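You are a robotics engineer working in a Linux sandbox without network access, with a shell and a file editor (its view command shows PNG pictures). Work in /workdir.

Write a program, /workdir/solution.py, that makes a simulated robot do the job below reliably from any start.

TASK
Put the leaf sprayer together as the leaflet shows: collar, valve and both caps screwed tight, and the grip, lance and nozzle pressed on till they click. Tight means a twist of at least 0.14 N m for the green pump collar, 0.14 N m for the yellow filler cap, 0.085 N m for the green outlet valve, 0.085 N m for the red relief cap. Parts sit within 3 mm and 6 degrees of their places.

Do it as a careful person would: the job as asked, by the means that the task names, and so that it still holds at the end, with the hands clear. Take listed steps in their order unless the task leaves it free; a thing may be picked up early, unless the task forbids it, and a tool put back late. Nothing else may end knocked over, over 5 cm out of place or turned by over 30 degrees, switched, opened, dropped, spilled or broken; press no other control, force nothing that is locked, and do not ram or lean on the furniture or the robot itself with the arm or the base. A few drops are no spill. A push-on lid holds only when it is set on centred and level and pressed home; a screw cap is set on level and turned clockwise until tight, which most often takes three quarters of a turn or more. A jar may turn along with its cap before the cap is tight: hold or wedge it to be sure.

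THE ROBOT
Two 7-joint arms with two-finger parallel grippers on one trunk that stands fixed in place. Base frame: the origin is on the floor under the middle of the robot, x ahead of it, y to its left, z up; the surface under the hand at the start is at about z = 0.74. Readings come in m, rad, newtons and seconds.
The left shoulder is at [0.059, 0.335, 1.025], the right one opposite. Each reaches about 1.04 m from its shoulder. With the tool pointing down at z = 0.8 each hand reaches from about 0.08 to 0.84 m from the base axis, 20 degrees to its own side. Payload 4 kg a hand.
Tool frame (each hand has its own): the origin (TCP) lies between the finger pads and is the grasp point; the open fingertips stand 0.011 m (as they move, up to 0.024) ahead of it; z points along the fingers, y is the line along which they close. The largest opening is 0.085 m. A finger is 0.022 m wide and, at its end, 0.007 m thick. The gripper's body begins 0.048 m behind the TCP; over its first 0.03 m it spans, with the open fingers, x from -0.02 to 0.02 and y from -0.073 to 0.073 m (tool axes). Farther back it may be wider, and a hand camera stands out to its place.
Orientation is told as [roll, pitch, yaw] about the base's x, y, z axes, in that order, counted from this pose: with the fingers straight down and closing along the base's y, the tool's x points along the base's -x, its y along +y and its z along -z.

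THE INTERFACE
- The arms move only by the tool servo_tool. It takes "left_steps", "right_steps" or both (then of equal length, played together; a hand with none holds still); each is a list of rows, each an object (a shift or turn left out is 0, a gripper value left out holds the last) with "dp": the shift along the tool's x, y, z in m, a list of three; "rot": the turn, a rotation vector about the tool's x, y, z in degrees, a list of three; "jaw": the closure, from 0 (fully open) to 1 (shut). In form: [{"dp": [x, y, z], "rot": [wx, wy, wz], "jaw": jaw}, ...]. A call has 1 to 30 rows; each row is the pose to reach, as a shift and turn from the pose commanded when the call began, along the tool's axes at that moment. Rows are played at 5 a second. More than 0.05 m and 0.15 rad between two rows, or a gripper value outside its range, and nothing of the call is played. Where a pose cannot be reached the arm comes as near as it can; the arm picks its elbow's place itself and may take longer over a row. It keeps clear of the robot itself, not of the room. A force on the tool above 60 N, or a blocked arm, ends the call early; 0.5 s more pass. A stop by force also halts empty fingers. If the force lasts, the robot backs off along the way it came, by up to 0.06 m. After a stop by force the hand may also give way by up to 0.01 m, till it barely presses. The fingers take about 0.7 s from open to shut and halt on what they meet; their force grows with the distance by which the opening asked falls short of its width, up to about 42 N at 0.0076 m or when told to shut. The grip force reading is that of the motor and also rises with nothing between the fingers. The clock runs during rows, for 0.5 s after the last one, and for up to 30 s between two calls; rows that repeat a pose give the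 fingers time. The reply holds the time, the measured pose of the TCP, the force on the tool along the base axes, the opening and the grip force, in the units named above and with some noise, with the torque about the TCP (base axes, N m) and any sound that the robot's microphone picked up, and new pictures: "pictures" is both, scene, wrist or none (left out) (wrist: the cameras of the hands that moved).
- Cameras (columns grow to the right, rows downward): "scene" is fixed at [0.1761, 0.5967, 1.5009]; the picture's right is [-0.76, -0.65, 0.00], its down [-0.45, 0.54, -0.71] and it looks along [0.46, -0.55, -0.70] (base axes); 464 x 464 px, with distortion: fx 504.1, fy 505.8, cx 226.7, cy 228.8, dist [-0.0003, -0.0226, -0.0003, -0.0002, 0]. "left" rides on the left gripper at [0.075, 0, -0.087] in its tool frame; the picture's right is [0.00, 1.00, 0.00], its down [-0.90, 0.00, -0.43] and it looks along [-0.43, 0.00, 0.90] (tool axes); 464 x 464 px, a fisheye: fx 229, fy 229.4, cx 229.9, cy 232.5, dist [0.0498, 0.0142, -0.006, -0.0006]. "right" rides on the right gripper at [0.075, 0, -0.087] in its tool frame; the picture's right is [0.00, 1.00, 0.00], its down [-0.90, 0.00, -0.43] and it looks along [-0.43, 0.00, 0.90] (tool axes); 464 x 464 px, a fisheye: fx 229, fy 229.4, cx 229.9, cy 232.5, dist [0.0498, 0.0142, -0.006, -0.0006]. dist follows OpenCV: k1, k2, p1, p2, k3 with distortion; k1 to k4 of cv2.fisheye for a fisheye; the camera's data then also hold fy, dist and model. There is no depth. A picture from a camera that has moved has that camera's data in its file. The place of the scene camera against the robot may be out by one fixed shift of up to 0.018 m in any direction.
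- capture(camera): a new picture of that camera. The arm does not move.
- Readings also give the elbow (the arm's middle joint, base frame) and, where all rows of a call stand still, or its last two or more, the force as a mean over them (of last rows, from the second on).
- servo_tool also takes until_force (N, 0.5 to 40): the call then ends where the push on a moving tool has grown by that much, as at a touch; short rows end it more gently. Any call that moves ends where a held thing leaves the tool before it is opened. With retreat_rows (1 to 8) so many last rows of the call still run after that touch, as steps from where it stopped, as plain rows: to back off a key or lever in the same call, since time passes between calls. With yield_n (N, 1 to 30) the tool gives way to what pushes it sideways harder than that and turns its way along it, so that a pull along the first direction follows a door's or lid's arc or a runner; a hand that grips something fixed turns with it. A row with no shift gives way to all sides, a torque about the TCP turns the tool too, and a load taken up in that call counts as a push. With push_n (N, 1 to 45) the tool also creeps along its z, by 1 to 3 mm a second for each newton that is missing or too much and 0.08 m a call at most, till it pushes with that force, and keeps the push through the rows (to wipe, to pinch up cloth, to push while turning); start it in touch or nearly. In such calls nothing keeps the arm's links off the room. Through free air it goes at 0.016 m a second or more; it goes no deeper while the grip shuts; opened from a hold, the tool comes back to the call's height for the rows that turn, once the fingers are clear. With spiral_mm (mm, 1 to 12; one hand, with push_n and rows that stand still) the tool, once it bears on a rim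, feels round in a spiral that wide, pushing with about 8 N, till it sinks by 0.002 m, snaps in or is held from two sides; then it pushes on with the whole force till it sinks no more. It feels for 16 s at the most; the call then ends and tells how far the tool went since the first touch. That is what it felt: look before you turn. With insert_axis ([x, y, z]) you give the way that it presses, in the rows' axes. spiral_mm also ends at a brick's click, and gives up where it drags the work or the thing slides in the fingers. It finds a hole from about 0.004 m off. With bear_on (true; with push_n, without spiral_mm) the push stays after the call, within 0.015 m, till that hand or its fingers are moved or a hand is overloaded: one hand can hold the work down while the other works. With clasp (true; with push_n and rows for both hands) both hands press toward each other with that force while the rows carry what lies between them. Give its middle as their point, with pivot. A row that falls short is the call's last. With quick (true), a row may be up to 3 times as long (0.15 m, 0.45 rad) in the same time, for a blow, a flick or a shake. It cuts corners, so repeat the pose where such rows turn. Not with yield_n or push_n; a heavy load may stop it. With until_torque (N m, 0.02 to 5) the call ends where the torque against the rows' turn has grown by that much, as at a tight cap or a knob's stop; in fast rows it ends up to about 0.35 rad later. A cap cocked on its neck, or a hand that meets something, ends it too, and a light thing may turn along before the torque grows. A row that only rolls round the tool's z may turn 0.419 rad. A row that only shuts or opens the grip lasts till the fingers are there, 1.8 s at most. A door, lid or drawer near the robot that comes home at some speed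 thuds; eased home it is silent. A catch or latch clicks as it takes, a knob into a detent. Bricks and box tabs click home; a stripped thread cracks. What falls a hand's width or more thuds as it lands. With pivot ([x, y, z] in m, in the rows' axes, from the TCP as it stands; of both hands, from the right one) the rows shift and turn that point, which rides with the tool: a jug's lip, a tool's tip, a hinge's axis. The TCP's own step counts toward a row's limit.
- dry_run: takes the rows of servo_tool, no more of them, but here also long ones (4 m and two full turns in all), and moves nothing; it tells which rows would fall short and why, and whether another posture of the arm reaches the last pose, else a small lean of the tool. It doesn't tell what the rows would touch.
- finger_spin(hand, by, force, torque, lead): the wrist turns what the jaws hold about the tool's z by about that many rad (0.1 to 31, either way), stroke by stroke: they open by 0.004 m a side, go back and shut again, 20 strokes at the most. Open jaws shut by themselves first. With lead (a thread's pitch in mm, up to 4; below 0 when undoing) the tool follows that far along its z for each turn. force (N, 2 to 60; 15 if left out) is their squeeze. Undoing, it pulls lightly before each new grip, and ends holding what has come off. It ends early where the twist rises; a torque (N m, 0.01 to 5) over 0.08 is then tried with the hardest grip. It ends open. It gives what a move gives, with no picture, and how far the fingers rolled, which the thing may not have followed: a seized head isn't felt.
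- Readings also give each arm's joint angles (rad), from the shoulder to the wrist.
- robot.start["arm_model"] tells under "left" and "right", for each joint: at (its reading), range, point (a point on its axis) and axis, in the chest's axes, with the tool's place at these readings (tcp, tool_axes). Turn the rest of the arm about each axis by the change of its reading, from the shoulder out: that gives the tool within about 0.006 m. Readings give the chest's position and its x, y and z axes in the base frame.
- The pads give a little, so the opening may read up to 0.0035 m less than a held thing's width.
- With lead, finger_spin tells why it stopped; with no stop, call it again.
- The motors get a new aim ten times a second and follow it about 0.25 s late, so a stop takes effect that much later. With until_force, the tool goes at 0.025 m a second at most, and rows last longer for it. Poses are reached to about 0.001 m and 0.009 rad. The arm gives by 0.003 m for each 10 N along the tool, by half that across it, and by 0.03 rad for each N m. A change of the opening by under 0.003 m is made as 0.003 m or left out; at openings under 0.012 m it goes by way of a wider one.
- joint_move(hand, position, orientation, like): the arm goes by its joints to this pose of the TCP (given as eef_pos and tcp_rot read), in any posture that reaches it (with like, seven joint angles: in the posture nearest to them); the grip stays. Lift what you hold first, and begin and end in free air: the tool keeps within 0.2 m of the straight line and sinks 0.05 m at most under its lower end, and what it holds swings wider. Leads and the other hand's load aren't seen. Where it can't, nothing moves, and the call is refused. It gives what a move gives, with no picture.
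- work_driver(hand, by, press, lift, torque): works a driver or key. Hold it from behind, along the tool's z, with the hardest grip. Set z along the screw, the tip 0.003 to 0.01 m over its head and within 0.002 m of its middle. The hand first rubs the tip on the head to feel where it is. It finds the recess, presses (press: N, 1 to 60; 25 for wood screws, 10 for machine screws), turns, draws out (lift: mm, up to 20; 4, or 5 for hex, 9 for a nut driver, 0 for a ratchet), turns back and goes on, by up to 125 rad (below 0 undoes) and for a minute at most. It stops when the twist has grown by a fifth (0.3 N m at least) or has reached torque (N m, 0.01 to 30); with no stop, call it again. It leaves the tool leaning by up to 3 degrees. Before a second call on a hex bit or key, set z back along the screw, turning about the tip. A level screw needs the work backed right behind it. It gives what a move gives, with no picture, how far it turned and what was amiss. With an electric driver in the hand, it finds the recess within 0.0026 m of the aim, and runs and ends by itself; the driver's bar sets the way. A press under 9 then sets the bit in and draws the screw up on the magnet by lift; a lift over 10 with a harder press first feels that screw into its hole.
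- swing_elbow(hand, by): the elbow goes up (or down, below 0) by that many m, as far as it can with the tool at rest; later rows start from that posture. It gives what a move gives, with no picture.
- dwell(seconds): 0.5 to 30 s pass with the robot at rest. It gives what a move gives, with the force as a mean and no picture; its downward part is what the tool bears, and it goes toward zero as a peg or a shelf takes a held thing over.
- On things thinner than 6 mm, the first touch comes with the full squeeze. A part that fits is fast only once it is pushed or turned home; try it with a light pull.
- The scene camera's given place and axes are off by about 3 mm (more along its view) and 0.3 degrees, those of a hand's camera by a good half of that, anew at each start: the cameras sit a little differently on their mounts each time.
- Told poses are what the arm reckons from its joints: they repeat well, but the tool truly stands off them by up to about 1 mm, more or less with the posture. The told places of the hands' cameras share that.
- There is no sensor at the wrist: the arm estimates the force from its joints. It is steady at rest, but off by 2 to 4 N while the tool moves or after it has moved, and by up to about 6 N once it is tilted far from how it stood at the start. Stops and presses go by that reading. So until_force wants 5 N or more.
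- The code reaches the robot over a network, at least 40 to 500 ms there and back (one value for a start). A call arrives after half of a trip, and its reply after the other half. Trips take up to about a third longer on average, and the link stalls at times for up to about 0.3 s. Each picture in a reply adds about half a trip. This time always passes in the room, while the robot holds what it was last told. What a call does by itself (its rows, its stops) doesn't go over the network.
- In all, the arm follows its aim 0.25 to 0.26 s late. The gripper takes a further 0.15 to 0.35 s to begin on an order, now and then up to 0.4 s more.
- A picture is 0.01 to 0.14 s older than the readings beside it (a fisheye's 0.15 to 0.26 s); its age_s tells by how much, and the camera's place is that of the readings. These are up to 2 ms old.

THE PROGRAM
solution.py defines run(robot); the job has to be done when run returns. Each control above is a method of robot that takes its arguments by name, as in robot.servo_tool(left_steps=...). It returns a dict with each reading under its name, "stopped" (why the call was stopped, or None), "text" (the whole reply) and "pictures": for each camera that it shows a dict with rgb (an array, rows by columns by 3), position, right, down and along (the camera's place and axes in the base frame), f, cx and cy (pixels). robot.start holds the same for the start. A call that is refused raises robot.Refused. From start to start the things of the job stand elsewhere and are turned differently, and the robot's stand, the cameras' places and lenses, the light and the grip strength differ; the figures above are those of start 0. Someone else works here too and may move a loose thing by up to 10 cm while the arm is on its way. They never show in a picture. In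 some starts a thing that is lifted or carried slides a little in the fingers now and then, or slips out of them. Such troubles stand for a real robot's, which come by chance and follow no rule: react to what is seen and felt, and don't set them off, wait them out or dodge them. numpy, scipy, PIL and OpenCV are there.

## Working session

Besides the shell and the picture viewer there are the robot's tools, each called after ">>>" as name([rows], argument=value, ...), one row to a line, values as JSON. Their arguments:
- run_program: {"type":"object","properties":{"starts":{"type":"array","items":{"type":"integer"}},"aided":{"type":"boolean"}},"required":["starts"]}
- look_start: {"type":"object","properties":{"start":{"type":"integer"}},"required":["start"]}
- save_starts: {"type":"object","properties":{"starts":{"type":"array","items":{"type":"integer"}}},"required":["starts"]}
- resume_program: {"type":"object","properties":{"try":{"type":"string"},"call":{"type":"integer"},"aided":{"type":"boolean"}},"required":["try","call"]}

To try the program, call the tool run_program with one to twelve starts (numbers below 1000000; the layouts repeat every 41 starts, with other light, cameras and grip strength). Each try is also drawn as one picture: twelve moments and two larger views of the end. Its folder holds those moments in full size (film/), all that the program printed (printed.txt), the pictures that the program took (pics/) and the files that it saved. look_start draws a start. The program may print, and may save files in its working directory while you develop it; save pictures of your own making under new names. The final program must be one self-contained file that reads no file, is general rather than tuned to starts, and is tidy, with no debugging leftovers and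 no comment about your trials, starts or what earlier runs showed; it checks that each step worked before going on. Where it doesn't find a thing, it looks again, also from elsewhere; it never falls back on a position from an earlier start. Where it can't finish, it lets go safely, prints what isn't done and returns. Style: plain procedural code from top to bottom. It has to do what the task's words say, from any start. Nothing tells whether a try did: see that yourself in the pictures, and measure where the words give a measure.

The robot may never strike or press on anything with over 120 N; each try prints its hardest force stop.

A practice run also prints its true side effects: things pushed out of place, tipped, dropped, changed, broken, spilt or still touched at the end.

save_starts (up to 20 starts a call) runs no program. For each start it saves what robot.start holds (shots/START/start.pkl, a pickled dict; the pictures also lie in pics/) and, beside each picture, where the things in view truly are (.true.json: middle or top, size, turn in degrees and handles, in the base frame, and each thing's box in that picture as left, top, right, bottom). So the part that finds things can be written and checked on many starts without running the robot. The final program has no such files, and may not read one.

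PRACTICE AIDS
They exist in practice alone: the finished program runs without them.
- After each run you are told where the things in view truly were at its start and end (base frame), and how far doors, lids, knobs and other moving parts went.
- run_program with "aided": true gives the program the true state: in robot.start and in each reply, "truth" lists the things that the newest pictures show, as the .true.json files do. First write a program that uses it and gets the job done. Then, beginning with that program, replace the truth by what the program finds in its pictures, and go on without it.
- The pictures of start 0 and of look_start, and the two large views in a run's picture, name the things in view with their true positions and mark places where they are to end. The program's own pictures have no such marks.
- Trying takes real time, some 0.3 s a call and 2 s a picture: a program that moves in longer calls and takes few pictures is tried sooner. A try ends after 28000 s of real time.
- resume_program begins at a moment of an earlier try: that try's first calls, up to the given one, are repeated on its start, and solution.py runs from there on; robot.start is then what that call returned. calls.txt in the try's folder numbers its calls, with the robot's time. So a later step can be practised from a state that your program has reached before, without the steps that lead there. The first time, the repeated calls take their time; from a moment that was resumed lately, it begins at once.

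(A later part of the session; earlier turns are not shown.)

```bash
cd /workdir; cat src/h_plan.py src/g_look.py
```

```text
# ---------------------------------------------------------------- choosing grasps

def band_grasps(name, z0, z1, width, lean, depth):
    """The shallowest grasps at this lean that touch half, three quarters and all of a band, with their prices."""
    full, across = min(z1 - z0 - 1, 16), depth * np.sin(np.radians(lean))
    axis, wanted = np.arange(z0 + 0.25, z1, 0.5)[:, None] * Z, [max(share * full, 4.5) for share in (0.5, 0.75, 1)]
    solids = part_hull(name)[:-len(SPOUT) if name == "nozzle" else None]
    levels = np.arange(z0 - 8, z1 + 8) if abs(lean) > 90 or z1 < height(name) / 1.9 else np.arange(z1 + 8, z0 - 8, -1)
    for level in levels:
        G = pose((-across, 17.55 * (name == "seal"), level)) @ turn(Y, lean) @ DOWNWARD @ pose(-tip(width) * Z)
        x, _, z = carry(inverse(G), axis).T
        contact = 0.5 * ((abs(x) < 10) & (z < tip(width) - 0.5) & (z > tip(width) - 36)).sum()
        if wanted and contact >= wanted[0]:
            wanted = [length for length in wanted if length > contact]
            if all(clearance(solids, carry(G, hand_shape(width + 1)[1]) + by * Z, 1) > -0.1 for by in (-1, 1)):
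                price = 5 * max(1 - contact / full, 0) + abs(lean) / 16 + (depth == 1)
                yield SimpleNamespace(price=price, lean=lean, pose=G, width=width)


@functools.lru_cache(None)
def grasps(name):
    """The ways to hold a part, cheapest first: the tool's lean from the part's axis, its pose in the part's frame, its opening.

    The seal is pinched by its wall, all else across its axis.
    """
    found = []
    for lean in [0] + [sign * a for a in (4, 8, 16, 24, 34, 45, 56, 68, 80, 90, 120, 135, 150) for sign in (1, -1)]:
        for depth in (1, 4, 7, 11) if abs(lean) > 30 else (4,):
            for band in PARTS[name]["bands"]:
                found += band_grasps(name, *band, PARTS[name]["width"], lean, depth)
    return sorted([g for g in found if name != "seal" or abs(g.lean) < 30], key=lambda g: g.price)


@functools.lru_cache(None)
def odd_grasps(name):
    """Ways to hold a part that serve only to get it out of a tight spot: by any of its sections, or end to end."""
    found, length = [], round(height(name))
    if name in ("seal", "ball"):
        return found
    for z0, z1, radius in (s for s in PARTS[name]["sections"] if len(s) == 3):
        for z in np.arange(z0, z1 - 7, 20):
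            for lean in (0, 24, -24, 56, -56, 90, -90, 120, -120):
                found += list(band_grasps(name, z, min(z + 20, z1), round(2 * radius), lean, 3))[-1:]
    if length < 65:
        G = pose(length / 2 * Z) @ turn(X, 90) @ DOWNWARD @ pose((4 - tip(length)) * Z)
        found.append(SimpleNamespace(price=7, lean=90, pose=G, width=length))
    return sorted(found, key=lambda g: g.price)


def backed(T, by):
    return T @ pose(-by * Z)


def slant(tool):
    return angle(tool[:3, 2], -Z)


def crowding(T, width, extra, solids, own=NOTHING, bold=False):
    """A price for how near the hand comes to things as it opens by extra at T and backs away; None if it touches."""
    shut, wide = (hand_shape(width + by, 0 if bold else 4)[1] for by in (1, extra))
    floor, things = solids[:2], solids[2:]
    room = 8
    for U, points in ((T, shut), (T, wide), (backed(T, 18), wide), (backed(T, 40), wide)):
        seen = carry(U, points)
        if clearance(floor, seen, 2) < 0.7 or clearance(own, seen, 2) < (-0.2 if points is shut else 1.5):
            return None
        room = min(room, clearance(things, seen, 8))
        if room < (0 if bold else 1.2):
            return None
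    return (8 - room) / (2 if bold else 5)


def spins(T, G):
    """The grasp G turned round the axis of a part at T: turns and tool poses, without those from below."""
    lying = abs(T[2, 2]) < 0.8
    for spin in heading(-T[2, :3]) * lying + np.arange(0, 360, 15):
        tool = T @ turn(Z, spin) @ G
        if tool[2, 2] < 0.1:
            yield spin, tool


def placings(hand, G, width, targets):
    """The tool poses within reach that bring a part, held in the grasp G, to one of the targets."""
    found = [SimpleNamespace(target=t, spin=spin, tool=tool, width=width, q=posture(hand, tool), checked=False)
             for t in targets for spin, tool in ([(0, t.pose @ G)] if t.fixed else spins(t.pose, G))]
    return [place for place in found if place.q is not None]


def room_to_place(hand, place, solids):
    """The price of the crowding where a part is set down; None if the hand cannot do it."""
    tool, rise = place.tool, place.target.rise
    if reachable(hand, [tool, backed(tool, 45), shifted(tool, rise * Z)]) is None:
        return None
    for up in np.arange(10, rise, 15):
        if clearance(solids, carry(shifted(tool, up * Z), hand_shape(place.width)[1]), 3) < 2:
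            return None
    return crowding(tool, place.width, 7, solids)


def best_placing(hand, places, q, solids, limit=np.inf):
    """The price and the placing that is cheapest from the posture q; no placing if none is under the limit."""
    best = None
    for price, place in sorted(((effort(hand, p.q, q) + p.target.price, p) for p in places), key=lambda p: p[0]):
        if price >= limit:
            break
        if not place.checked:
            place.checked, place.crowding = True, room_to_place(hand, place, solids)
        if place.crowding is not None and price + place.crowding < limit:
            limit, best = price + place.crowding, place
    return limit, best


def plan_move(name, choices, targets, bold):
    """The best hand, grasp and opening with which to take a loose part to one of the targets, or None.

    A target has the part's lowest pose, the height from which it is lowered there, a price, and whether its turn is fixed.
    A bold plan does without the room that is otherwise kept in reserve.
    """
    P, solids, best, limit = state.loose[name], obstacles(name), None, np.inf
    own, sided = placed(P, part_hull(name)), name == "nozzle"
    for grasp in choices:
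        tools = [(spin, tool) for spin, tool in spins(P, grasp.pose) if slant(tool) < 66] if grasp.price + 0.5 < limit else []
        for hand in HANDS:
            base = grasp.price + 0.8 * (state.at_work == other(hand))
            picks = [(spin, tool, posture(hand, tool, beyond=0.8 * bold)) for spin, tool in tools]
            picks = [(base + effort(hand, q) + slant(tool) / 25, spin, tool, q) for spin, tool, q in picks if q is not None]
            places, taken = None, 0
            for price, spin, tool, q in sorted(picks, key=lambda p: p[0]):
                if taken == (8 if sided else 2) or price >= limit:
                    break
                if reachable(hand, [tool, backed(tool, 45), shifted(tool, 35 * Z)], 0.8 * bold) is None:
                    continue
                G = turn(Z, spin) @ grasp.pose
                if sided or places is None:
                    places = placings(hand, G, grasp.width, targets)
                for extra in (16, 9) if places else ():
                    tight = crowding(tool, grasp.width, extra, solids, own, bold)
                    if tight is not None:
                        taken, price = taken + 1, price + tight + (extra < 16)
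                        rest, place = best_placing(hand, places, q, solids, limit - price)
                        if place:
                            limit = price + rest
                            best = SimpleNamespace(hand=hand, grasp=G, width=grasp.width, extra=extra, targets=targets)
                        break
    return best


def plan_place(hand, targets):
    """The best placing for what the hand holds, or None."""
    name, H = state.held[hand]
    return best_placing(hand, placings(hand, inverse(H), state.width, targets), joints(hand), obstacles(name))[1]


def neck_targets(name):
    part = PARTS[name]
    low = (part["rest"] if "twist" in part else part.get("home", part["rest"])) + part["drop"]
    return [SimpleNamespace(pose=state.tank @ on_neck(name, low), rise=part["mouth"] + HOVER - low, price=0,
                            fixed=name == "nozzle", final=True)]


def free_places(count):
    """Clear spots on the table or the board, in front of the tank where both arms reach."""
    things = obstacles()[2:]
    places = [np.array([x, y, floor_under((x, y, 0))]) for x in range(400, 620, 20) for y in range(-300, 301, 25)]
    places = [p for p in places if len(set(floors_near(p, 50))) == 1 and p[2] <= BOARD_TOP]
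    merits = np.minimum(distances(things, np.array(places) + 10 * Z).min(0), 110) - [np.hypot(p[0] - 480, p[1]) / 8 for p in places]
    chosen = []
    for k in np.argsort(-merits):
        if len(chosen) < count and all(np.linalg.norm(places[k] - p) > 90 for p in chosen):
            chosen.append(places[k])
    return chosen


def stopovers(name, lying):
    """Targets at which a part can be set down, to be taken up again in a better grasp."""
    radius = max(s[2] for s in PARTS[name]["sections"])
    if lying:
        poses = [(at_rest(name, (90, radius + up), place, yaw), up / 3)
                 for place in free_places(2) for yaw in (130, 180, 230) for up in (1, 9)]
    else:
        poses = [(pose(place + Z), 0) for place in free_places(3)]
    return [SimpleNamespace(pose=T, rise=2 * HOVER, price=price, fixed=False, final=False) for T, price in poses]


def plan_fetch(name):
    """A plan that takes a loose part to its neck, or else to a stopover; None if there is none."""
    upright, lying = stopovers(name, False), stopovers(name, True)
    tries = [(grasps, targets, bold) for bold in (False, True) for targets in (neck_targets(name), upright, lying)]
    for choices, targets, bold in tries + [(odd_grasps, lying + upright, True)]:
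        plan = plan_move(name, choices(name), targets, bold)
        if plan:
            return plan
    return None


def pushing_tools(hand, point, way, own):
    """Poses of the shut hand, upright ones first, with its fingertips just behind a part and as low as the point."""
    points = hand_shape(0, 1)[1]
    for lean, swing_by, yaw in itertools.product((0, 22, 44), (0, 50, -50), range(0, 360, 45)):
        T = turn(turn(Z, swing_by)[:3, :3] @ np.cross(outward(hand, point), Z), lean) @ turn(Z, heading(way) + yaw) @ DOWNWARD
        T = pose(point) @ T @ pose(-tip(0) * Z)
        T = shifted(T, (point[2] - carry(T, points)[:, 2].min()) * Z)
        if (lean or not swing_by) and posture(hand, shifted(T, -20 * way), beyond=0.8) is not None:
            starts = (shifted(T, -back * way) for back in range(12, 90, 3))
            yield from itertools.islice((U for U in starts if clearance(own, carry(U, points), 2) > 1.5), 1)


def plan_push(name):
    """The hand, and its first and last pose, to push a part to where it lies freer and nearer; None if there is no way."""
    P, solids, points = state.loose[name], obstacles(name), hand_shape(0, 1)[1]
    body, own, centre = carry(P, part_skin(name)), placed(P, part_hull(name)), middle(name, P)
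    room = min(clearance(solids, body + 2 * Z), 1.5) - 1
    ways = [turn(Z, a)[:3, 0] for a in range(0, 360, 15)]
    ways = [way for way in ways if all(clearance(solids, body + 2 * Z + far * way) > room for far in (8, 20, 35, PUSH))]
    merits = [clearance(solids[2:], body + PUSH * way, 60) - np.hypot(*(centre + PUSH * way - 500 * X)[:2]) / 3 for way in ways]
    for way in (ways[k] for k in np.argsort(merits)[::-1]):
        for share, up, hand in itertools.product((0.5, 0.15, 0.85), (2.5, 11), HANDS):
            point = np.r_[carry(P, share * height(name) * Z)[:2], body[:, 2].min() + up]
            for start in pushing_tools(hand, point, way, own) if point[2] < body[:, 2].max() - 4 else ():
                end = shifted(start, (PUSH + 3) * way)
                tools = [backed(start, 45), backed(start, 20), start, *line(start, end, 12), backed(end, 45)]
                if (reachable(hand, tools, 0.8) is not None and clearance(own, carry(backed(start, 20), points), 2) > 1
                        and all(clearance(solids, carry(T, points), 2) > 1.2 for T in tools)):
                    return SimpleNamespace(hand=hand, start=start, end=end)
    return None


def plan_stroke(name):
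    """The best hand and grasp to turn a cap, the turn at which to begin, and how far the hand can go clockwise."""
    P, solids, best = state.tank @ on_neck(name, PARTS[name]["home"]), obstacles(name), None
    for grasp in grasps(name):
        base = grasp.price + abs(grasp.lean) / 16
        if abs(grasp.lean) > 30 or best and base + 1 >= best.price:
            continue
        tools = [P @ turn(Z, yaw) @ grasp.pose for yaw in range(0, 360, 10)]
        postures = {hand: [reachable(hand, [tool, backed(tool, 40)]) for tool in tools] for hand in HANDS}
        clear = [any(postures[hand][k] is not None for hand in HANDS)
                 and all(clearance(solids, carry(tool, hand_shape(grasp.width + extra)[1]), 4) > 3 for extra in (0, 9))
                 for k, tool in enumerate(tools)]
        for hand in HANDS:
            run = []
            for k in range(72, -1, -1):
                q = postures[hand][k % 36]
                usable = q is not None and abs(q[5]) > 0.4 and clear[k % 36] and k > 0
                if run and not (usable and abs(q - run[-1][1]).max() < 0.4):
                    span = 10 * (run[0][0] - run[-1][0])
                    price = base + 300 / (span + 1) + 0.8 * (state.at_work == other(hand))
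                    if span >= 30 and (not best or price < best.price):
                        best = SimpleNamespace(price=price, hand=hand, grasp=grasp.pose, yaw=10 * run[0][0], span=span)
                    run = []
                if usable:
                    run.append((k, q))
    return best


# ---------------------------------------------------------------- looking round

def photograph(hand):
    return developed(hand, state.robot.capture(camera=hand)["pictures"][hand])


def view(target, distance, hands=HANDS, unlike=(), slope=0):
    """Takes a hand to where it sees the target, if possible not as in the pictures unlike. Gives a list of pictures."""
    choice = viewpoint(np.array(target, float), distance, hands, [camera(p)[:3, 3] for p in unlike], slope)
    if not choice:
        return []
    travel(*choice)
    return [photograph(choice[0])]


def carried():
    """The solids of what the hands hold."""
    return np.vstack([NOTHING] + [placed(measured(h) @ H, part_solids(name)) for h, (name, H) in state.held.items()])


def track_tank(picture, guesses=()):
    """Updates the tank's pose from a picture that shows it about where it was, or at one of the guesses. False if not.

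    A view from the side tells the distance badly, so it serves only to check that the tank has stood still.
    """
    things, held = assembly(), carried()
    starts = [shifted(T, (BOARD_TOP - T[2, 3]) * Z) for T in (state.tank, *guesses)]
    fits = [fit(things, T, [picture], held, [6, 6, 0.7, 0.1, 0.1, 4], reaches=(10, 6, 3, 2, 1.5)) for T in starts]
    score, T = max(((support(things, T, [picture], held), T) for T in fits), key=lambda f: f[0])
    if angle(camera(picture)[:3, 2], -Z) > 45 and not guesses:
        T = fit(things, starts[0], [picture], held, [0.2, 0.2, 0.7, 0.05, 0.05, 0.2], reaches=(3, 2, 1.5))
        if support(things, T, [picture], held) < score - 0.15:
            return False
    if score > 0.45:
        state.tank = pose(T[:3, 3]) @ turn(Z, heading(T[:3, 0]))
    return score > 0.45


def find_tank(hands=HANDS):
    """Looks for the tank from high above, from one place after the other. Gives the last picture."""
    pictures = []
    for target in ((600, -50), (560, -200), (560, 150), (700, -100), (480, 0)):
        pictures += view((*target, BOARD_TOP + TANK_HEIGHT), 200, hands, pictures)
        T = search_tank(pictures) if pictures else None
        if T is not None:
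            state.tank = T
            return pictures[-1]
    raise Trouble("the tank is not to be seen")


def calibrate(hand):
    """Looks at the tank from three sides to learn the camera's white and its true place on the hand."""
    pictures = []
    for _ in range(3):
        pictures += view(carry(state.tank, 115 * Z), 55, [hand], pictures)
        if pictures and not track_tank(pictures[-1]):
            raise Trouble("the tank is not where it was")
    if len(pictures) > 1:
        balance_white(pictures)
        state.tank = fit(assembly(), shifted(state.tank, (BOARD_TOP - state.tank[2, 3]) * Z), pictures, NOTHING,
                         [6, 6, 0.5, 0.05, 0.05, 4], reaches=(6, 4, 3, 2, 1.5, 1.5), calibrate=True)
    return pictures


def survey():
    """Finds the tank, the board under it and the loose parts."""
    first = [developed(hand, state.reading["pictures"][hand]) for hand in HANDS]
    for picture in first:
        state.white[picture.hand] = np.float32([1.04, 1, 0.93]) * np.percentile(picture.rgb[..., 0], 97)
    state.tank = search_tank(first)
    if state.tank is None:
        find_tank()
    state.board = state.tank
    state.at_work = "left"
    for hand, side in (("right", -1), ("left", 1)):
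        for _ in range(3):
            try:
                state.album += calibrate(hand)
                break
            except Trouble:
                find_tank()
        if gap(state.board, state.tank)[0] < 12:
            state.board = state.tank
        for x, y in ((130, 90), (70, 330), (-130, 330), (-150, 90)):
            state.album += view(carry(state.board, (x, side * y, 0)), 210, [hand])
    search_parts(list(PARTS), state.album)


def spot(name, place, distance):
    """Looks at a place, not as in the last picture, and searches the last pictures for a part. True if it is found."""
    pictures = view((*place[:2], floor_under(place)), distance, unlike=state.album[-1:])
    state.album += pictures
    if pictures:
        track_tank(pictures[0])
    search_parts([name], state.album[-3:])
    return name in state.loose


def search_round(name, near):
    """Looks for a part in ever wider circles round a place. True if it is found, and seen again from elsewhere."""
    state.loose.pop(name, None)
    state.album, state.lost[name] = [], near
    places = [near] * 2 + [carry(state.board, (x, y, 0)) for x in (-150, 110, -300) for y in (-330, -110, 110, 330)]
    for place in sorted(places, key=lambda p: np.linalg.norm(p - near)):
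        if spot(name, place, 190) and spot(name, middle(name, state.loose.pop(name)), 130):
            return True
    state.misses[name] = []
    return False


def look_closely(name, picture):
    """Measures a loose part anew in a picture from nearby. False if it is not about where it was."""
    T, things, blockers = state.loose[name], {name: np.eye(4)}, screens(name)
    earlier = [p for p in best_views(name, T, state.album, 3) if support(things, T, [p], blockers) > 0.4]
    state.album.append(picture)
    upright = [pose(middle(name, T) - height(name) / 2 * Z)] if T[2, 2] < 0.97 else []
    T = max((measure(name, U, [picture] + earlier) for U in [T] + upright), key=lambda f: f[0])[1]
    T = fit(things, T, [picture], blockers, [1.5, 1.5, 0.1, 0.3, 0.3, 3], pose(middle(name, T)), (3, 2, 1.5))
    if support(things, T, [picture], blockers) + overlap(name, T, picture, blockers) / 2 < 0.58:
        return False
    state.loose[name] = spun_like(name, T, state.loose[name])
    return True


def look_in_hand(hand, picture, margin):
    """Measures how the part sits in the fingers. That it has slid far has to fit the picture better by the margin."""
    name, H = state.held[hand]
    tool, things, swivel = measured(hand), {name: np.eye(4)}, 0.1 if name == "ball" else 1
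    level = unit(np.cross(tool[:3, 1], Z))
    contact = pose(carry(tool, (tip(opening(hand)) - 6) * Z), np.c_[level, tool[:3, 1], np.cross(level, tool[:3, 1])])
    near = fit(things, tool @ H, [picture], NOTHING, [0.3, 0.5, 1, 0.3 * swivel, 0.3 * swivel, swivel], contact, (3, 2, 1.5))
    far = fit(things, tool @ H, [picture], NOTHING, [3, 1, 4, swivel, 9 * swivel, 3 * swivel], contact,
              (16, 12, 9, 6, 4, 3, 2, 1.5))
    away = unit(middle(name, near) - camera(picture)[:3, 3])
    scores = [max(support(things, shifted(T, by * away), [picture], NOTHING, False) for by in (0, 2)) for T in (near, far)]
    state.held[hand] = name, spun_like(name, inverse(tool) @ (far if scores[1] > scores[0] + margin else near), H)


def relocate_tank(hands=HANDS):
    """Looks at the tank from above where it was, and searches for it if it is not there. Gives a picture of it."""
    pictures = view(carry(state.tank, 115 * Z), 110, hands)
    return pictures[0] if pictures and track_tank(pictures[0]) else find_tank(hands)


def look_at_rod(pictures):
    """The plunger leans in the barrel till the collar is on: measures which way. False if it is not there."""
    things, foot = {"plunger": np.eye(4)}, state.tank @ on_neck("plunger", PARTS["plunger"]["rest"]) @ pose(5 * Z)
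    blockers = placed(state.tank, tank_solids("plunger"))
    leans = [(way, lean) for lean in (0.5, 2, 3.5, 5, 6.5, 8) for way in np.linspace(0, 360, int(4 * lean), endpoint=False)]
    poses = [foot @ turn(Z, way) @ turn(Y, lean) @ pose(-5 * Z) for way, lean in leans]
    poses = sorted(poses, key=lambda T: -support(things, T, pictures, blockers))[:5]
    poses = [fit(things, T, pictures, blockers, [0.4, 0.4, 1, 2, 2, 0.1], foot, (3, 2, 1.5)) for T in poses]
    score, T = max(((support(things, T, pictures, blockers), T) for T in poses), key=lambda f: f[0])
    state.mounted["plunger"] = inverse(state.tank) @ T
    return score > 0.33


def look_at_spout(name, picture):
    """Measures which way the nozzle points as it rests on the lance. False if it is not there."""
    T, things, blockers = state.loose[name], {name: np.eye(4)}, screens(name)
    fits = [fit(things, T @ turn(Z, by), [picture], blockers, [2, 2, 0.5, 0.1, 0.1, 15]) for by in range(0, 360, 20)]
    score, state.loose[name] = max(((support(things, U, [picture], blockers), U) for U in fits), key=lambda f: f[0])
    return score > 0.45


def look_at_seat(name, pictures):
    """Whether the pictures show a part sitting on its neck, level and low enough."""
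    things, blockers = {name: np.eye(4)}, placed(state.tank, tank_solids(name))
    seat = state.tank @ state.mounted[name]
    T = fit(things, seat, pictures, blockers, [0.5, 0.5, 4, 1.5, 1.5, 10], seat @ pose(height(name) / 2 * Z))
    return support(things, T, pictures, blockers) > 0.38 and -7 < T[2, 3] - seat[2, 3] < 4.5 and angle(T[:3, 2], Z) < 12
```

```bash
cd /workdir; cat src/i_steps.py
```

```text
# ---------------------------------------------------------------- handling the parts

def holds(hand, width):
    """Whether the fingers stand as far apart as a part of this width makes them."""
    return -3 < opening(hand) - width < 1.8


def let_go(hand, extra=8):
    """Opens the fingers a little and backs away."""
    state.held.pop(hand, None)
    set_jaws(hand, opening(hand) + extra)
    glide(hand, backed(state.aim[hand], 45), step=20)


def miss(name, words):
    """Notes that a part could not be taken where it seemed to lie, so that it is looked for again. Gives the trouble."""
    state.lost[name] = middle(name, state.loose.pop(name))
    state.misses[name].append(state.lost[name])
    return Trouble(words % name)


def take(name, plan, look):
    """Measures a loose part from nearby and grips it."""
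    hand, before = plan.hand, state.loose[name]
    travel(hand, backed(before @ plan.grasp, 45), plan.width + plan.extra)
    if not look(name, photograph(hand)):
        raise miss(name, "the %s is not where it was")
    tool = state.loose[name] @ plan.grasp
    far, bent = gap(before @ plan.grasp, tool)
    if far > 8 or bent > 10 or crowding(tool, plan.width, plan.extra, obstacles(name), bold=True) is None:
        raise Trouble("the %s lies otherwise than it seemed" % name)
    if feel(hand, backed(tool, 36), tool) > 2.5:
        glide(hand, backed(tool, 45))
        raise miss(name, "the fingers met something on their way to the %s")
    set_jaws(hand, 0)
    if not holds(hand, plan.width):
        let_go(hand, max(plan.width + plan.extra - opening(hand), 8))
        raise miss(name, "the fingers missed the %s")
    state.held[hand], state.width, state.misses[name] = (name, inverse(plan.grasp)), plan.width, []
    del state.loose[name]


def check_hold(hand, margin):
    """Looks how the part sits in the fingers. Gives the picture."""
    picture, name = photograph(hand), state.held[hand][0]
    if not holds(hand, state.width):
        raise Trouble("the %s has slipped" % name)
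    look_in_hand(hand, picture, margin)
    return picture


def tool_for(hand, T):
    """The tool's pose that brings the held part to T; a round part may keep its turn about its axis."""
    name, H = state.held[hand]
    return spun_like(name, T, state.aim[hand] @ H) @ inverse(H)


def bring(hand, targets, margin=0.16):
    """Carries the held part to above the best of the targets. Gives the part's pose at that, and a picture."""
    name = state.held[hand][0]
    for _ in range(3):
        place = plan_place(hand, targets)
        if place is None:
            raise Trouble("the %s cannot be set down in this grasp" % name)
        before = state.held[hand][1]
        travel(hand, shifted(place.tool, place.target.rise * Z))
        picture = check_hold(hand, margin)
        far, bent = gap(inverse(before), inverse(state.held[hand][1]))
        if far < 2.5 and bent < 4:
            break
    return place.target.pose @ turn(Z, place.spin), picture


def set_down(hand, targets):
    """Puts the held part down at one of the targets and looks how it has come to rest."""
    name = state.held[hand][0]
    target = bring(hand, targets)[0]
    feel(hand, tool_for(hand, shifted(target, -Z)), step=2.5)
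    state.loose[name] = measured(hand) @ state.held[hand][1]
    let_go(hand)
    state.album = []
    if not look_closely(name, photograph(hand)):
        search_round(name, middle(name, state.loose[name]))


def lay_down(hand, lying):
    """Lowers what a hand holds onto a clear spot till it touches."""
    name = state.held[hand][0]
    place = plan_place(hand, stopovers(name, lying))
    if place is None:
        raise Trouble("the %s cannot be set down in this grasp" % name)
    travel(hand, shifted(place.tool, place.target.rise * Z))
    feel(hand, shifted(place.tool, -Z))


def put_away(hand):
    """Frees a hand after a mishap: what is still between its fingers is set down first."""
    for lying in (False, True, False, True):
        if opening(hand) < 2 or attempt(lay_down, hand, lying):
            break
    name, H = state.held[hand]
    state.lost[name] = middle(name, measured(hand) @ H)
    let_go(hand)


def push_clear(name):
    """Pushes a part out of a tight spot with the shut fingers."""
    push = plan_push(name)
    if push is None:
        raise miss(name, "no hand can take the %s")
    travel(push.hand, backed(push.start, 45), 0)
    if feel(push.hand, push.start) < 2.5:
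        feel(push.hand, push.end)
    glide(push.hand, backed(measured(push.hand), 45))
    state.lost[name] = middle(name, state.loose.pop(name)) + (push.end - push.start)[:3, 3] / 2


def locate(name):
    """Whether it is known where a loose part lies; it is searched for if need be."""
    return name in state.loose or search_round(name, state.lost.get(name, carry(state.board, -150 * X)))


def fetch(name):
    """Takes a part in a grasp that suits its place, setting it down on the way where that is needed. Gives the hand."""
    for _ in range(4):
        if not locate(name):
            raise Trouble("the %s is not to be seen" % name)
        plan = plan_fetch(name)
        if not plan:
            push_clear(name)
            continue
        take(name, plan, look_closely)
        glide(plan.hand, shifted(state.aim[plan.hand], 35 * Z), step=15)
        if plan.targets[0].final:
            return plan.hand
        set_down(plan.hand, plan.targets)
    raise Trouble("no grasp suits the %s" % name)


# ---------------------------------------------------------------- setting the parts on

def held_height(hand):
    """The height above the tank's bottom of the held part's lower end."""
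    return (inverse(state.tank) @ measured(hand) @ state.held[hand][1])[2, 3]


def way_in(name):
    """The poses through which a part goes onto its neck, in the tank's frame. The collar first meets the leaning rod."""
    part = PARTS[name]
    low = part["rest"] + (part["drop"] if name == "ball" else -6)
    if name != "collar":
        return [on_neck(name, z) for z in (part["mouth"] + 3, max(part["mouth"] - 5, low), low)]
    rod = carry(state.mounted["plunger"], height("plunger") * Z)
    aside = (rod - on_neck(name, 0)[:3, 3]) * [1, 1, 0]
    return [shifted(on_neck(name, z), share * aside)
            for z, share in ((part["mouth"] + 3, 1), (rod[2] - 24, 1), (rod[2] - 32, 1), (rod[2] - 33, 0), (low, 0))]


def lower(hand, way, offset):
    """Lowers the held part along what is left of the way till it meets something: slowly where it enters."""
    poses, before = [], state.aim[hand]
    for T in way:
        if T[2, 3] < held_height(hand):
            tool = shifted(tool_for(hand, state.tank @ T), offset)
            poses, before = poses + line(before, tool, 2 if poses and gap(before, tool)[0] < 16 else 4.5), tool
    play(hand, poses, until_force=7)
    return held_height(hand)


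def feel_for_hole(hand):
    """Bears lightly on a rim and goes round in a widening spiral. Gives the shift at which the part sank, or None."""
    touch, along = measured(hand), np.sqrt(np.arange(28) / 27)[:, None]
    spiral = 3.2 * along * (np.cos(15 * along) * X + np.sin(15 * along) * Y)
    for shifts in np.split(spiral, 7):
        play(hand, [pushing(hand, shifted(touch, by), 6) for by in shifts])
        if measured(hand)[2, 3] < touch[2, 3] - 2.5:
            return shifts[-2]
    play(hand, [touch])
    return None


def insert(hand, name):
    """Sets the held part on its neck, and feels by how deep it goes whether it is in."""
    part, state.clicked = PARTS[name], False
    lowest, highest = part["rest"] - 4.5, part["rest"] + max(part["drop"], 1) + 2
    for margin in (0.16, 0.08, 0.04):
        if not track_tank(bring(hand, neck_targets(name), margin)[1]):
            relocate_tank([hand])
            bring(hand, neck_targets(name))
        offset = 0 * X
        for rim in range(3):
            depth = lower(hand, way_in(name), offset)
            if state.clicked or lowest < depth < highest:
                return
            shift = feel_for_hole(hand) if depth > lowest and rim < 2 else None
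            if shift is None:
                break
            offset = offset + shift
        glide(hand, shifted(state.aim[hand], max(part["mouth"] + 8 - held_height(hand), 5) * Z))
    if name == "plunger" and depth < lowest:
        take_back("ball")
    raise Trouble("the %s does not come to its seat" % name)


def aim_spout(hand):
    """Lets go of the nozzle on the lance, takes it anew from above and turns its spout the right way. Gives the hand.

    The nozzle may have rolled as it was picked up, and the fingers may hide its spout.
    """
    name = "nozzle"
    state.loose[name] = state.tank @ on_neck(name, held_height(hand))
    let_go(hand)
    plan = plan_move(name, grasps(name), neck_targets(name), False) or plan_move(name, grasps(name), neck_targets(name), True)
    if plan is None:
        raise Trouble("no hand can turn the nozzle")
    take(name, plan, look_at_spout)
    tool, found = state.aim[plan.hand], state.aim[plan.hand] @ inverse(plan.grasp)
    way = line(tool, swung(tool, found[:3, 3], heading(-state.tank[:3, 0]) - heading(found[:3, 0])), 2, 3)
    play(plan.hand, way + way[-1:])
    return plan.hand


def ease_off(hand):
    """Takes the push off a tool that bears on something."""
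    way = line(state.aim[hand], measured(hand), 6)
    play(hand, way + way[-1:])


def press(hand):
    """Pushes straight down from where the tool stands, harder and harder till a click is heard."""
    for newtons in (16, 26, 36):
        if not state.clicked:
            way = line(state.aim[hand], pushing(hand, measured(hand), newtons), 3)
            play(hand, way + way[-1:] * 2)
    ease_off(hand)
    return state.clicked


def take_back(name):
    """Notes that a part is not on its neck after all."""
    state.lost[name] = middle(name, state.tank @ state.mounted.pop(name))


def sits(name, picture):
    """Looks whether a part sits on its neck: in the picture, and then from the side where that leaves a doubt."""
    pictures = [picture if track_tank(picture) else relocate_tank()]
    top = carry(state.tank @ state.mounted[name], (height(name) - 8) * Z)
    for look in range(3):
        if look:
            pictures += view(top, 55, unlike=pictures, slope=45)
        if name == "ball" or name != "plunger" and look_at_seat(name, pictures):
            return True
    return name == "plunger" and look_at_rod(pictures[-2:])


def check_seat(name, picture):
    """A part that was felt to go in, but is not seen on its neck and is found lying about, counts as loose again."""
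    if sits(name, picture):
        return
    seat = state.mounted[name]
    take_back(name)
    if search_round(name, state.lost[name]):
        raise Trouble("the %s does not sit right" % name)
    state.mounted[name] = seat


# ---------------------------------------------------------------- screwing

def wind(hand, tool, axis, degrees, newtons):
    """Bears down on the gripped cap and turns it clockwise. Gives the tool's new pose."""
    goal = pushing(hand, tool, newtons)
    if gap(goal, state.aim[hand])[0] > 2:
        play(hand, line(state.aim[hand], goal, 5) + [goal])
    way = [shifted(swung(tool, axis, -by), -by / 360 * THREAD_LEAD * Z)
           for by in np.linspace(0, degrees, int(np.ceil(degrees / 8)) + 1)[1:]]
    if not play(hand, [pushing(hand, T, newtons) for T in way + way[-1:]]):
        raise Trouble("the hand was stopped as it turned")
    return way[-1]


def tank_follows(hand, axis, degrees):
    """By how many degrees the tank has turned along with a cap."""
    before = state.tank
    if not track_tank(photograph(hand), [swung(before, axis, -by) for by in np.arange(min(degrees, 8), degrees + 1, 8)]):
        raise Trouble("the tank is not where it was")
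    return wrapped(heading(before[:3, 0]) - heading(state.tank[:3, 0]))


def stroke(name, plan, tool):
    """Grips the cap and turns it as far as the hand goes. True if it is tight then.

    The hand bears down meanwhile, so that friction holds the tank against twice the twist that is asked for.
    The cap is tight where the tank, so held, begins to turn along; that is watched for in small steps.
    """
    part, hand, axis, left = PARTS[name], plan.hand, (tool @ inverse(plan.grasp))[:3, 3], plan.span
    set_jaws(hand, 0)
    try:
        if not holds(hand, part["width"]):
            raise Trouble("the fingers missed the %s" % name)
        while left >= 4:
            degrees = min(left, np.clip(FREE_TURN - state.turned[name], 4, 110))
            tool = wind(hand, tool, axis, degrees, 2 * part["twist"] / TANK_HOLD - TANK_WEIGHT)
            followed = tank_follows(hand, axis, degrees)
            state.turned[name] += degrees - followed
            state.mounted[name][2, 3] = max(part["rest"] - state.turned[name] / 360 * THREAD_LEAD, part["home"])
            if followed > 0.55 * degrees and left < plan.span:
                return True
            left -= degrees
        return False
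    finally:
        ease_off(hand)
        set_jaws(hand, part["width"] + 9)
        settle(hand)


def screw(name):
    """Turns a cap clockwise, stroke by stroke, till it is tight."""
    plan = plan_stroke(name)
    if plan is None:
        raise Trouble("no hand can turn the %s" % name)
    hand = plan.hand

    def first_pose():
        return state.tank @ on_neck(name, state.mounted[name][2, 3]) @ turn(Z, plan.yaw) @ plan.grasp

    travel(hand, backed(first_pose(), 40), PARTS[name]["width"] + 9)
    for count in range(1000 // plan.span + 1):
        expected = first_pose()
        if not track_tank(photograph(hand)) or gap(expected, first_pose())[0] > (3.5 if count else 8):
            raise Trouble("the tank is not where it was")
        tool = first_pose()
        if feel(hand, *[backed(tool, 32)][count:], tool) > 2.5:
            raise Trouble("the fingers met something on their way to the %s" % name)
        if stroke(name, plan, tool):
            state.tight.add(name)
            glide(hand, backed(state.aim[hand], 40))
            return
        end = state.aim[hand]
        axis, back = (end @ inverse(plan.grasp))[:3, 3], (heading(tool[:3, 1]) - heading(end[:3, 1])) % 360
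        way = [swung(end, axis, by) for by in np.linspace(0, back, int(back / 8.2) + 2)[1:]]
        play(hand, way + way[-1:])
        settle(hand)
    raise Trouble("the %s does not get tight" % name)


# ---------------------------------------------------------------- the job

def is_pressed(name):
    return "home" in PARTS[name] and "twist" not in PARTS[name]


def mount(name):
    """One step of the leaflet. A ball that is nowhere to be seen may be in the barrel: the plunger will feel that."""
    part = PARTS[name]
    if name == "ball" and not locate(name):
        state.mounted[name] = on_neck(name, part["rest"])
    if name not in state.mounted:
        hand = fetch(name)
        insert(hand, name)
        if name == "nozzle" and not state.clicked:
            hand = aim_spout(hand)
        if is_pressed(name) and not press(hand):
            raise Trouble("the %s does not click" % name)
        state.mounted[name], state.turned[name] = on_neck(name, part["home" if is_pressed(name) else "rest"]), 0
        if name == "collar":
            state.mounted["plunger"] = on_neck("plunger", PARTS["plunger"]["rest"])
        let_go(hand)
        if not is_pressed(name):
            check_seat(name, photograph(hand))
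    if "twist" in part:
        screw(name)


def recover(name):
    """After a step has gone wrong: frees the hands, and looks at the tank and at the loose part that lies under this one."""
    for hand in list(state.held):
        put_away(hand)
    picture = relocate_tank()
    below = [n for n in state.mounted if PARTS[n]["neck"] == PARTS[name]["neck"]]
    if below and "home" not in PARTS[below[-1]]:
        check_seat(below[-1], picture)


def begin(robot):
    state.robot, state.reading, state.clicked, state.at_work = robot, robot.start, False, None
    state.aim, state.mount = {hand: measured(hand) for hand in HANDS}, {hand: np.eye(4) for hand in HANDS}
    state.held, state.loose, state.lost, state.mounted, state.turned, state.white = {}, {}, {}, {}, {}, {}
    state.tank, state.board, state.album, state.tight = None, None, [], set()
    state.shunned, state.misses = {hand: [] for hand in HANDS}, {name: [] for name in PARTS}


def to_do():
    return [name for name, part in PARTS.items() if name not in (state.tight if "twist" in part else state.mounted)]


def run(robot):
    begin(robot)
    if attempt(survey) or attempt(survey):
        tries = dict.fromkeys(PARTS, 0)
        while to_do() and tries[to_do()[0]] < 9:
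            name = to_do()[0]
            tries[name] += 1
            if attempt(mount, name):
                state.shunned = {hand: [] for hand in HANDS}
            else:
                attempt(recover, name)
    for hand in HANDS:
        attempt(park, hand)
    print("Not done: " + ", ".join(to_do()) if to_do() else "The sprayer is put together.")
```

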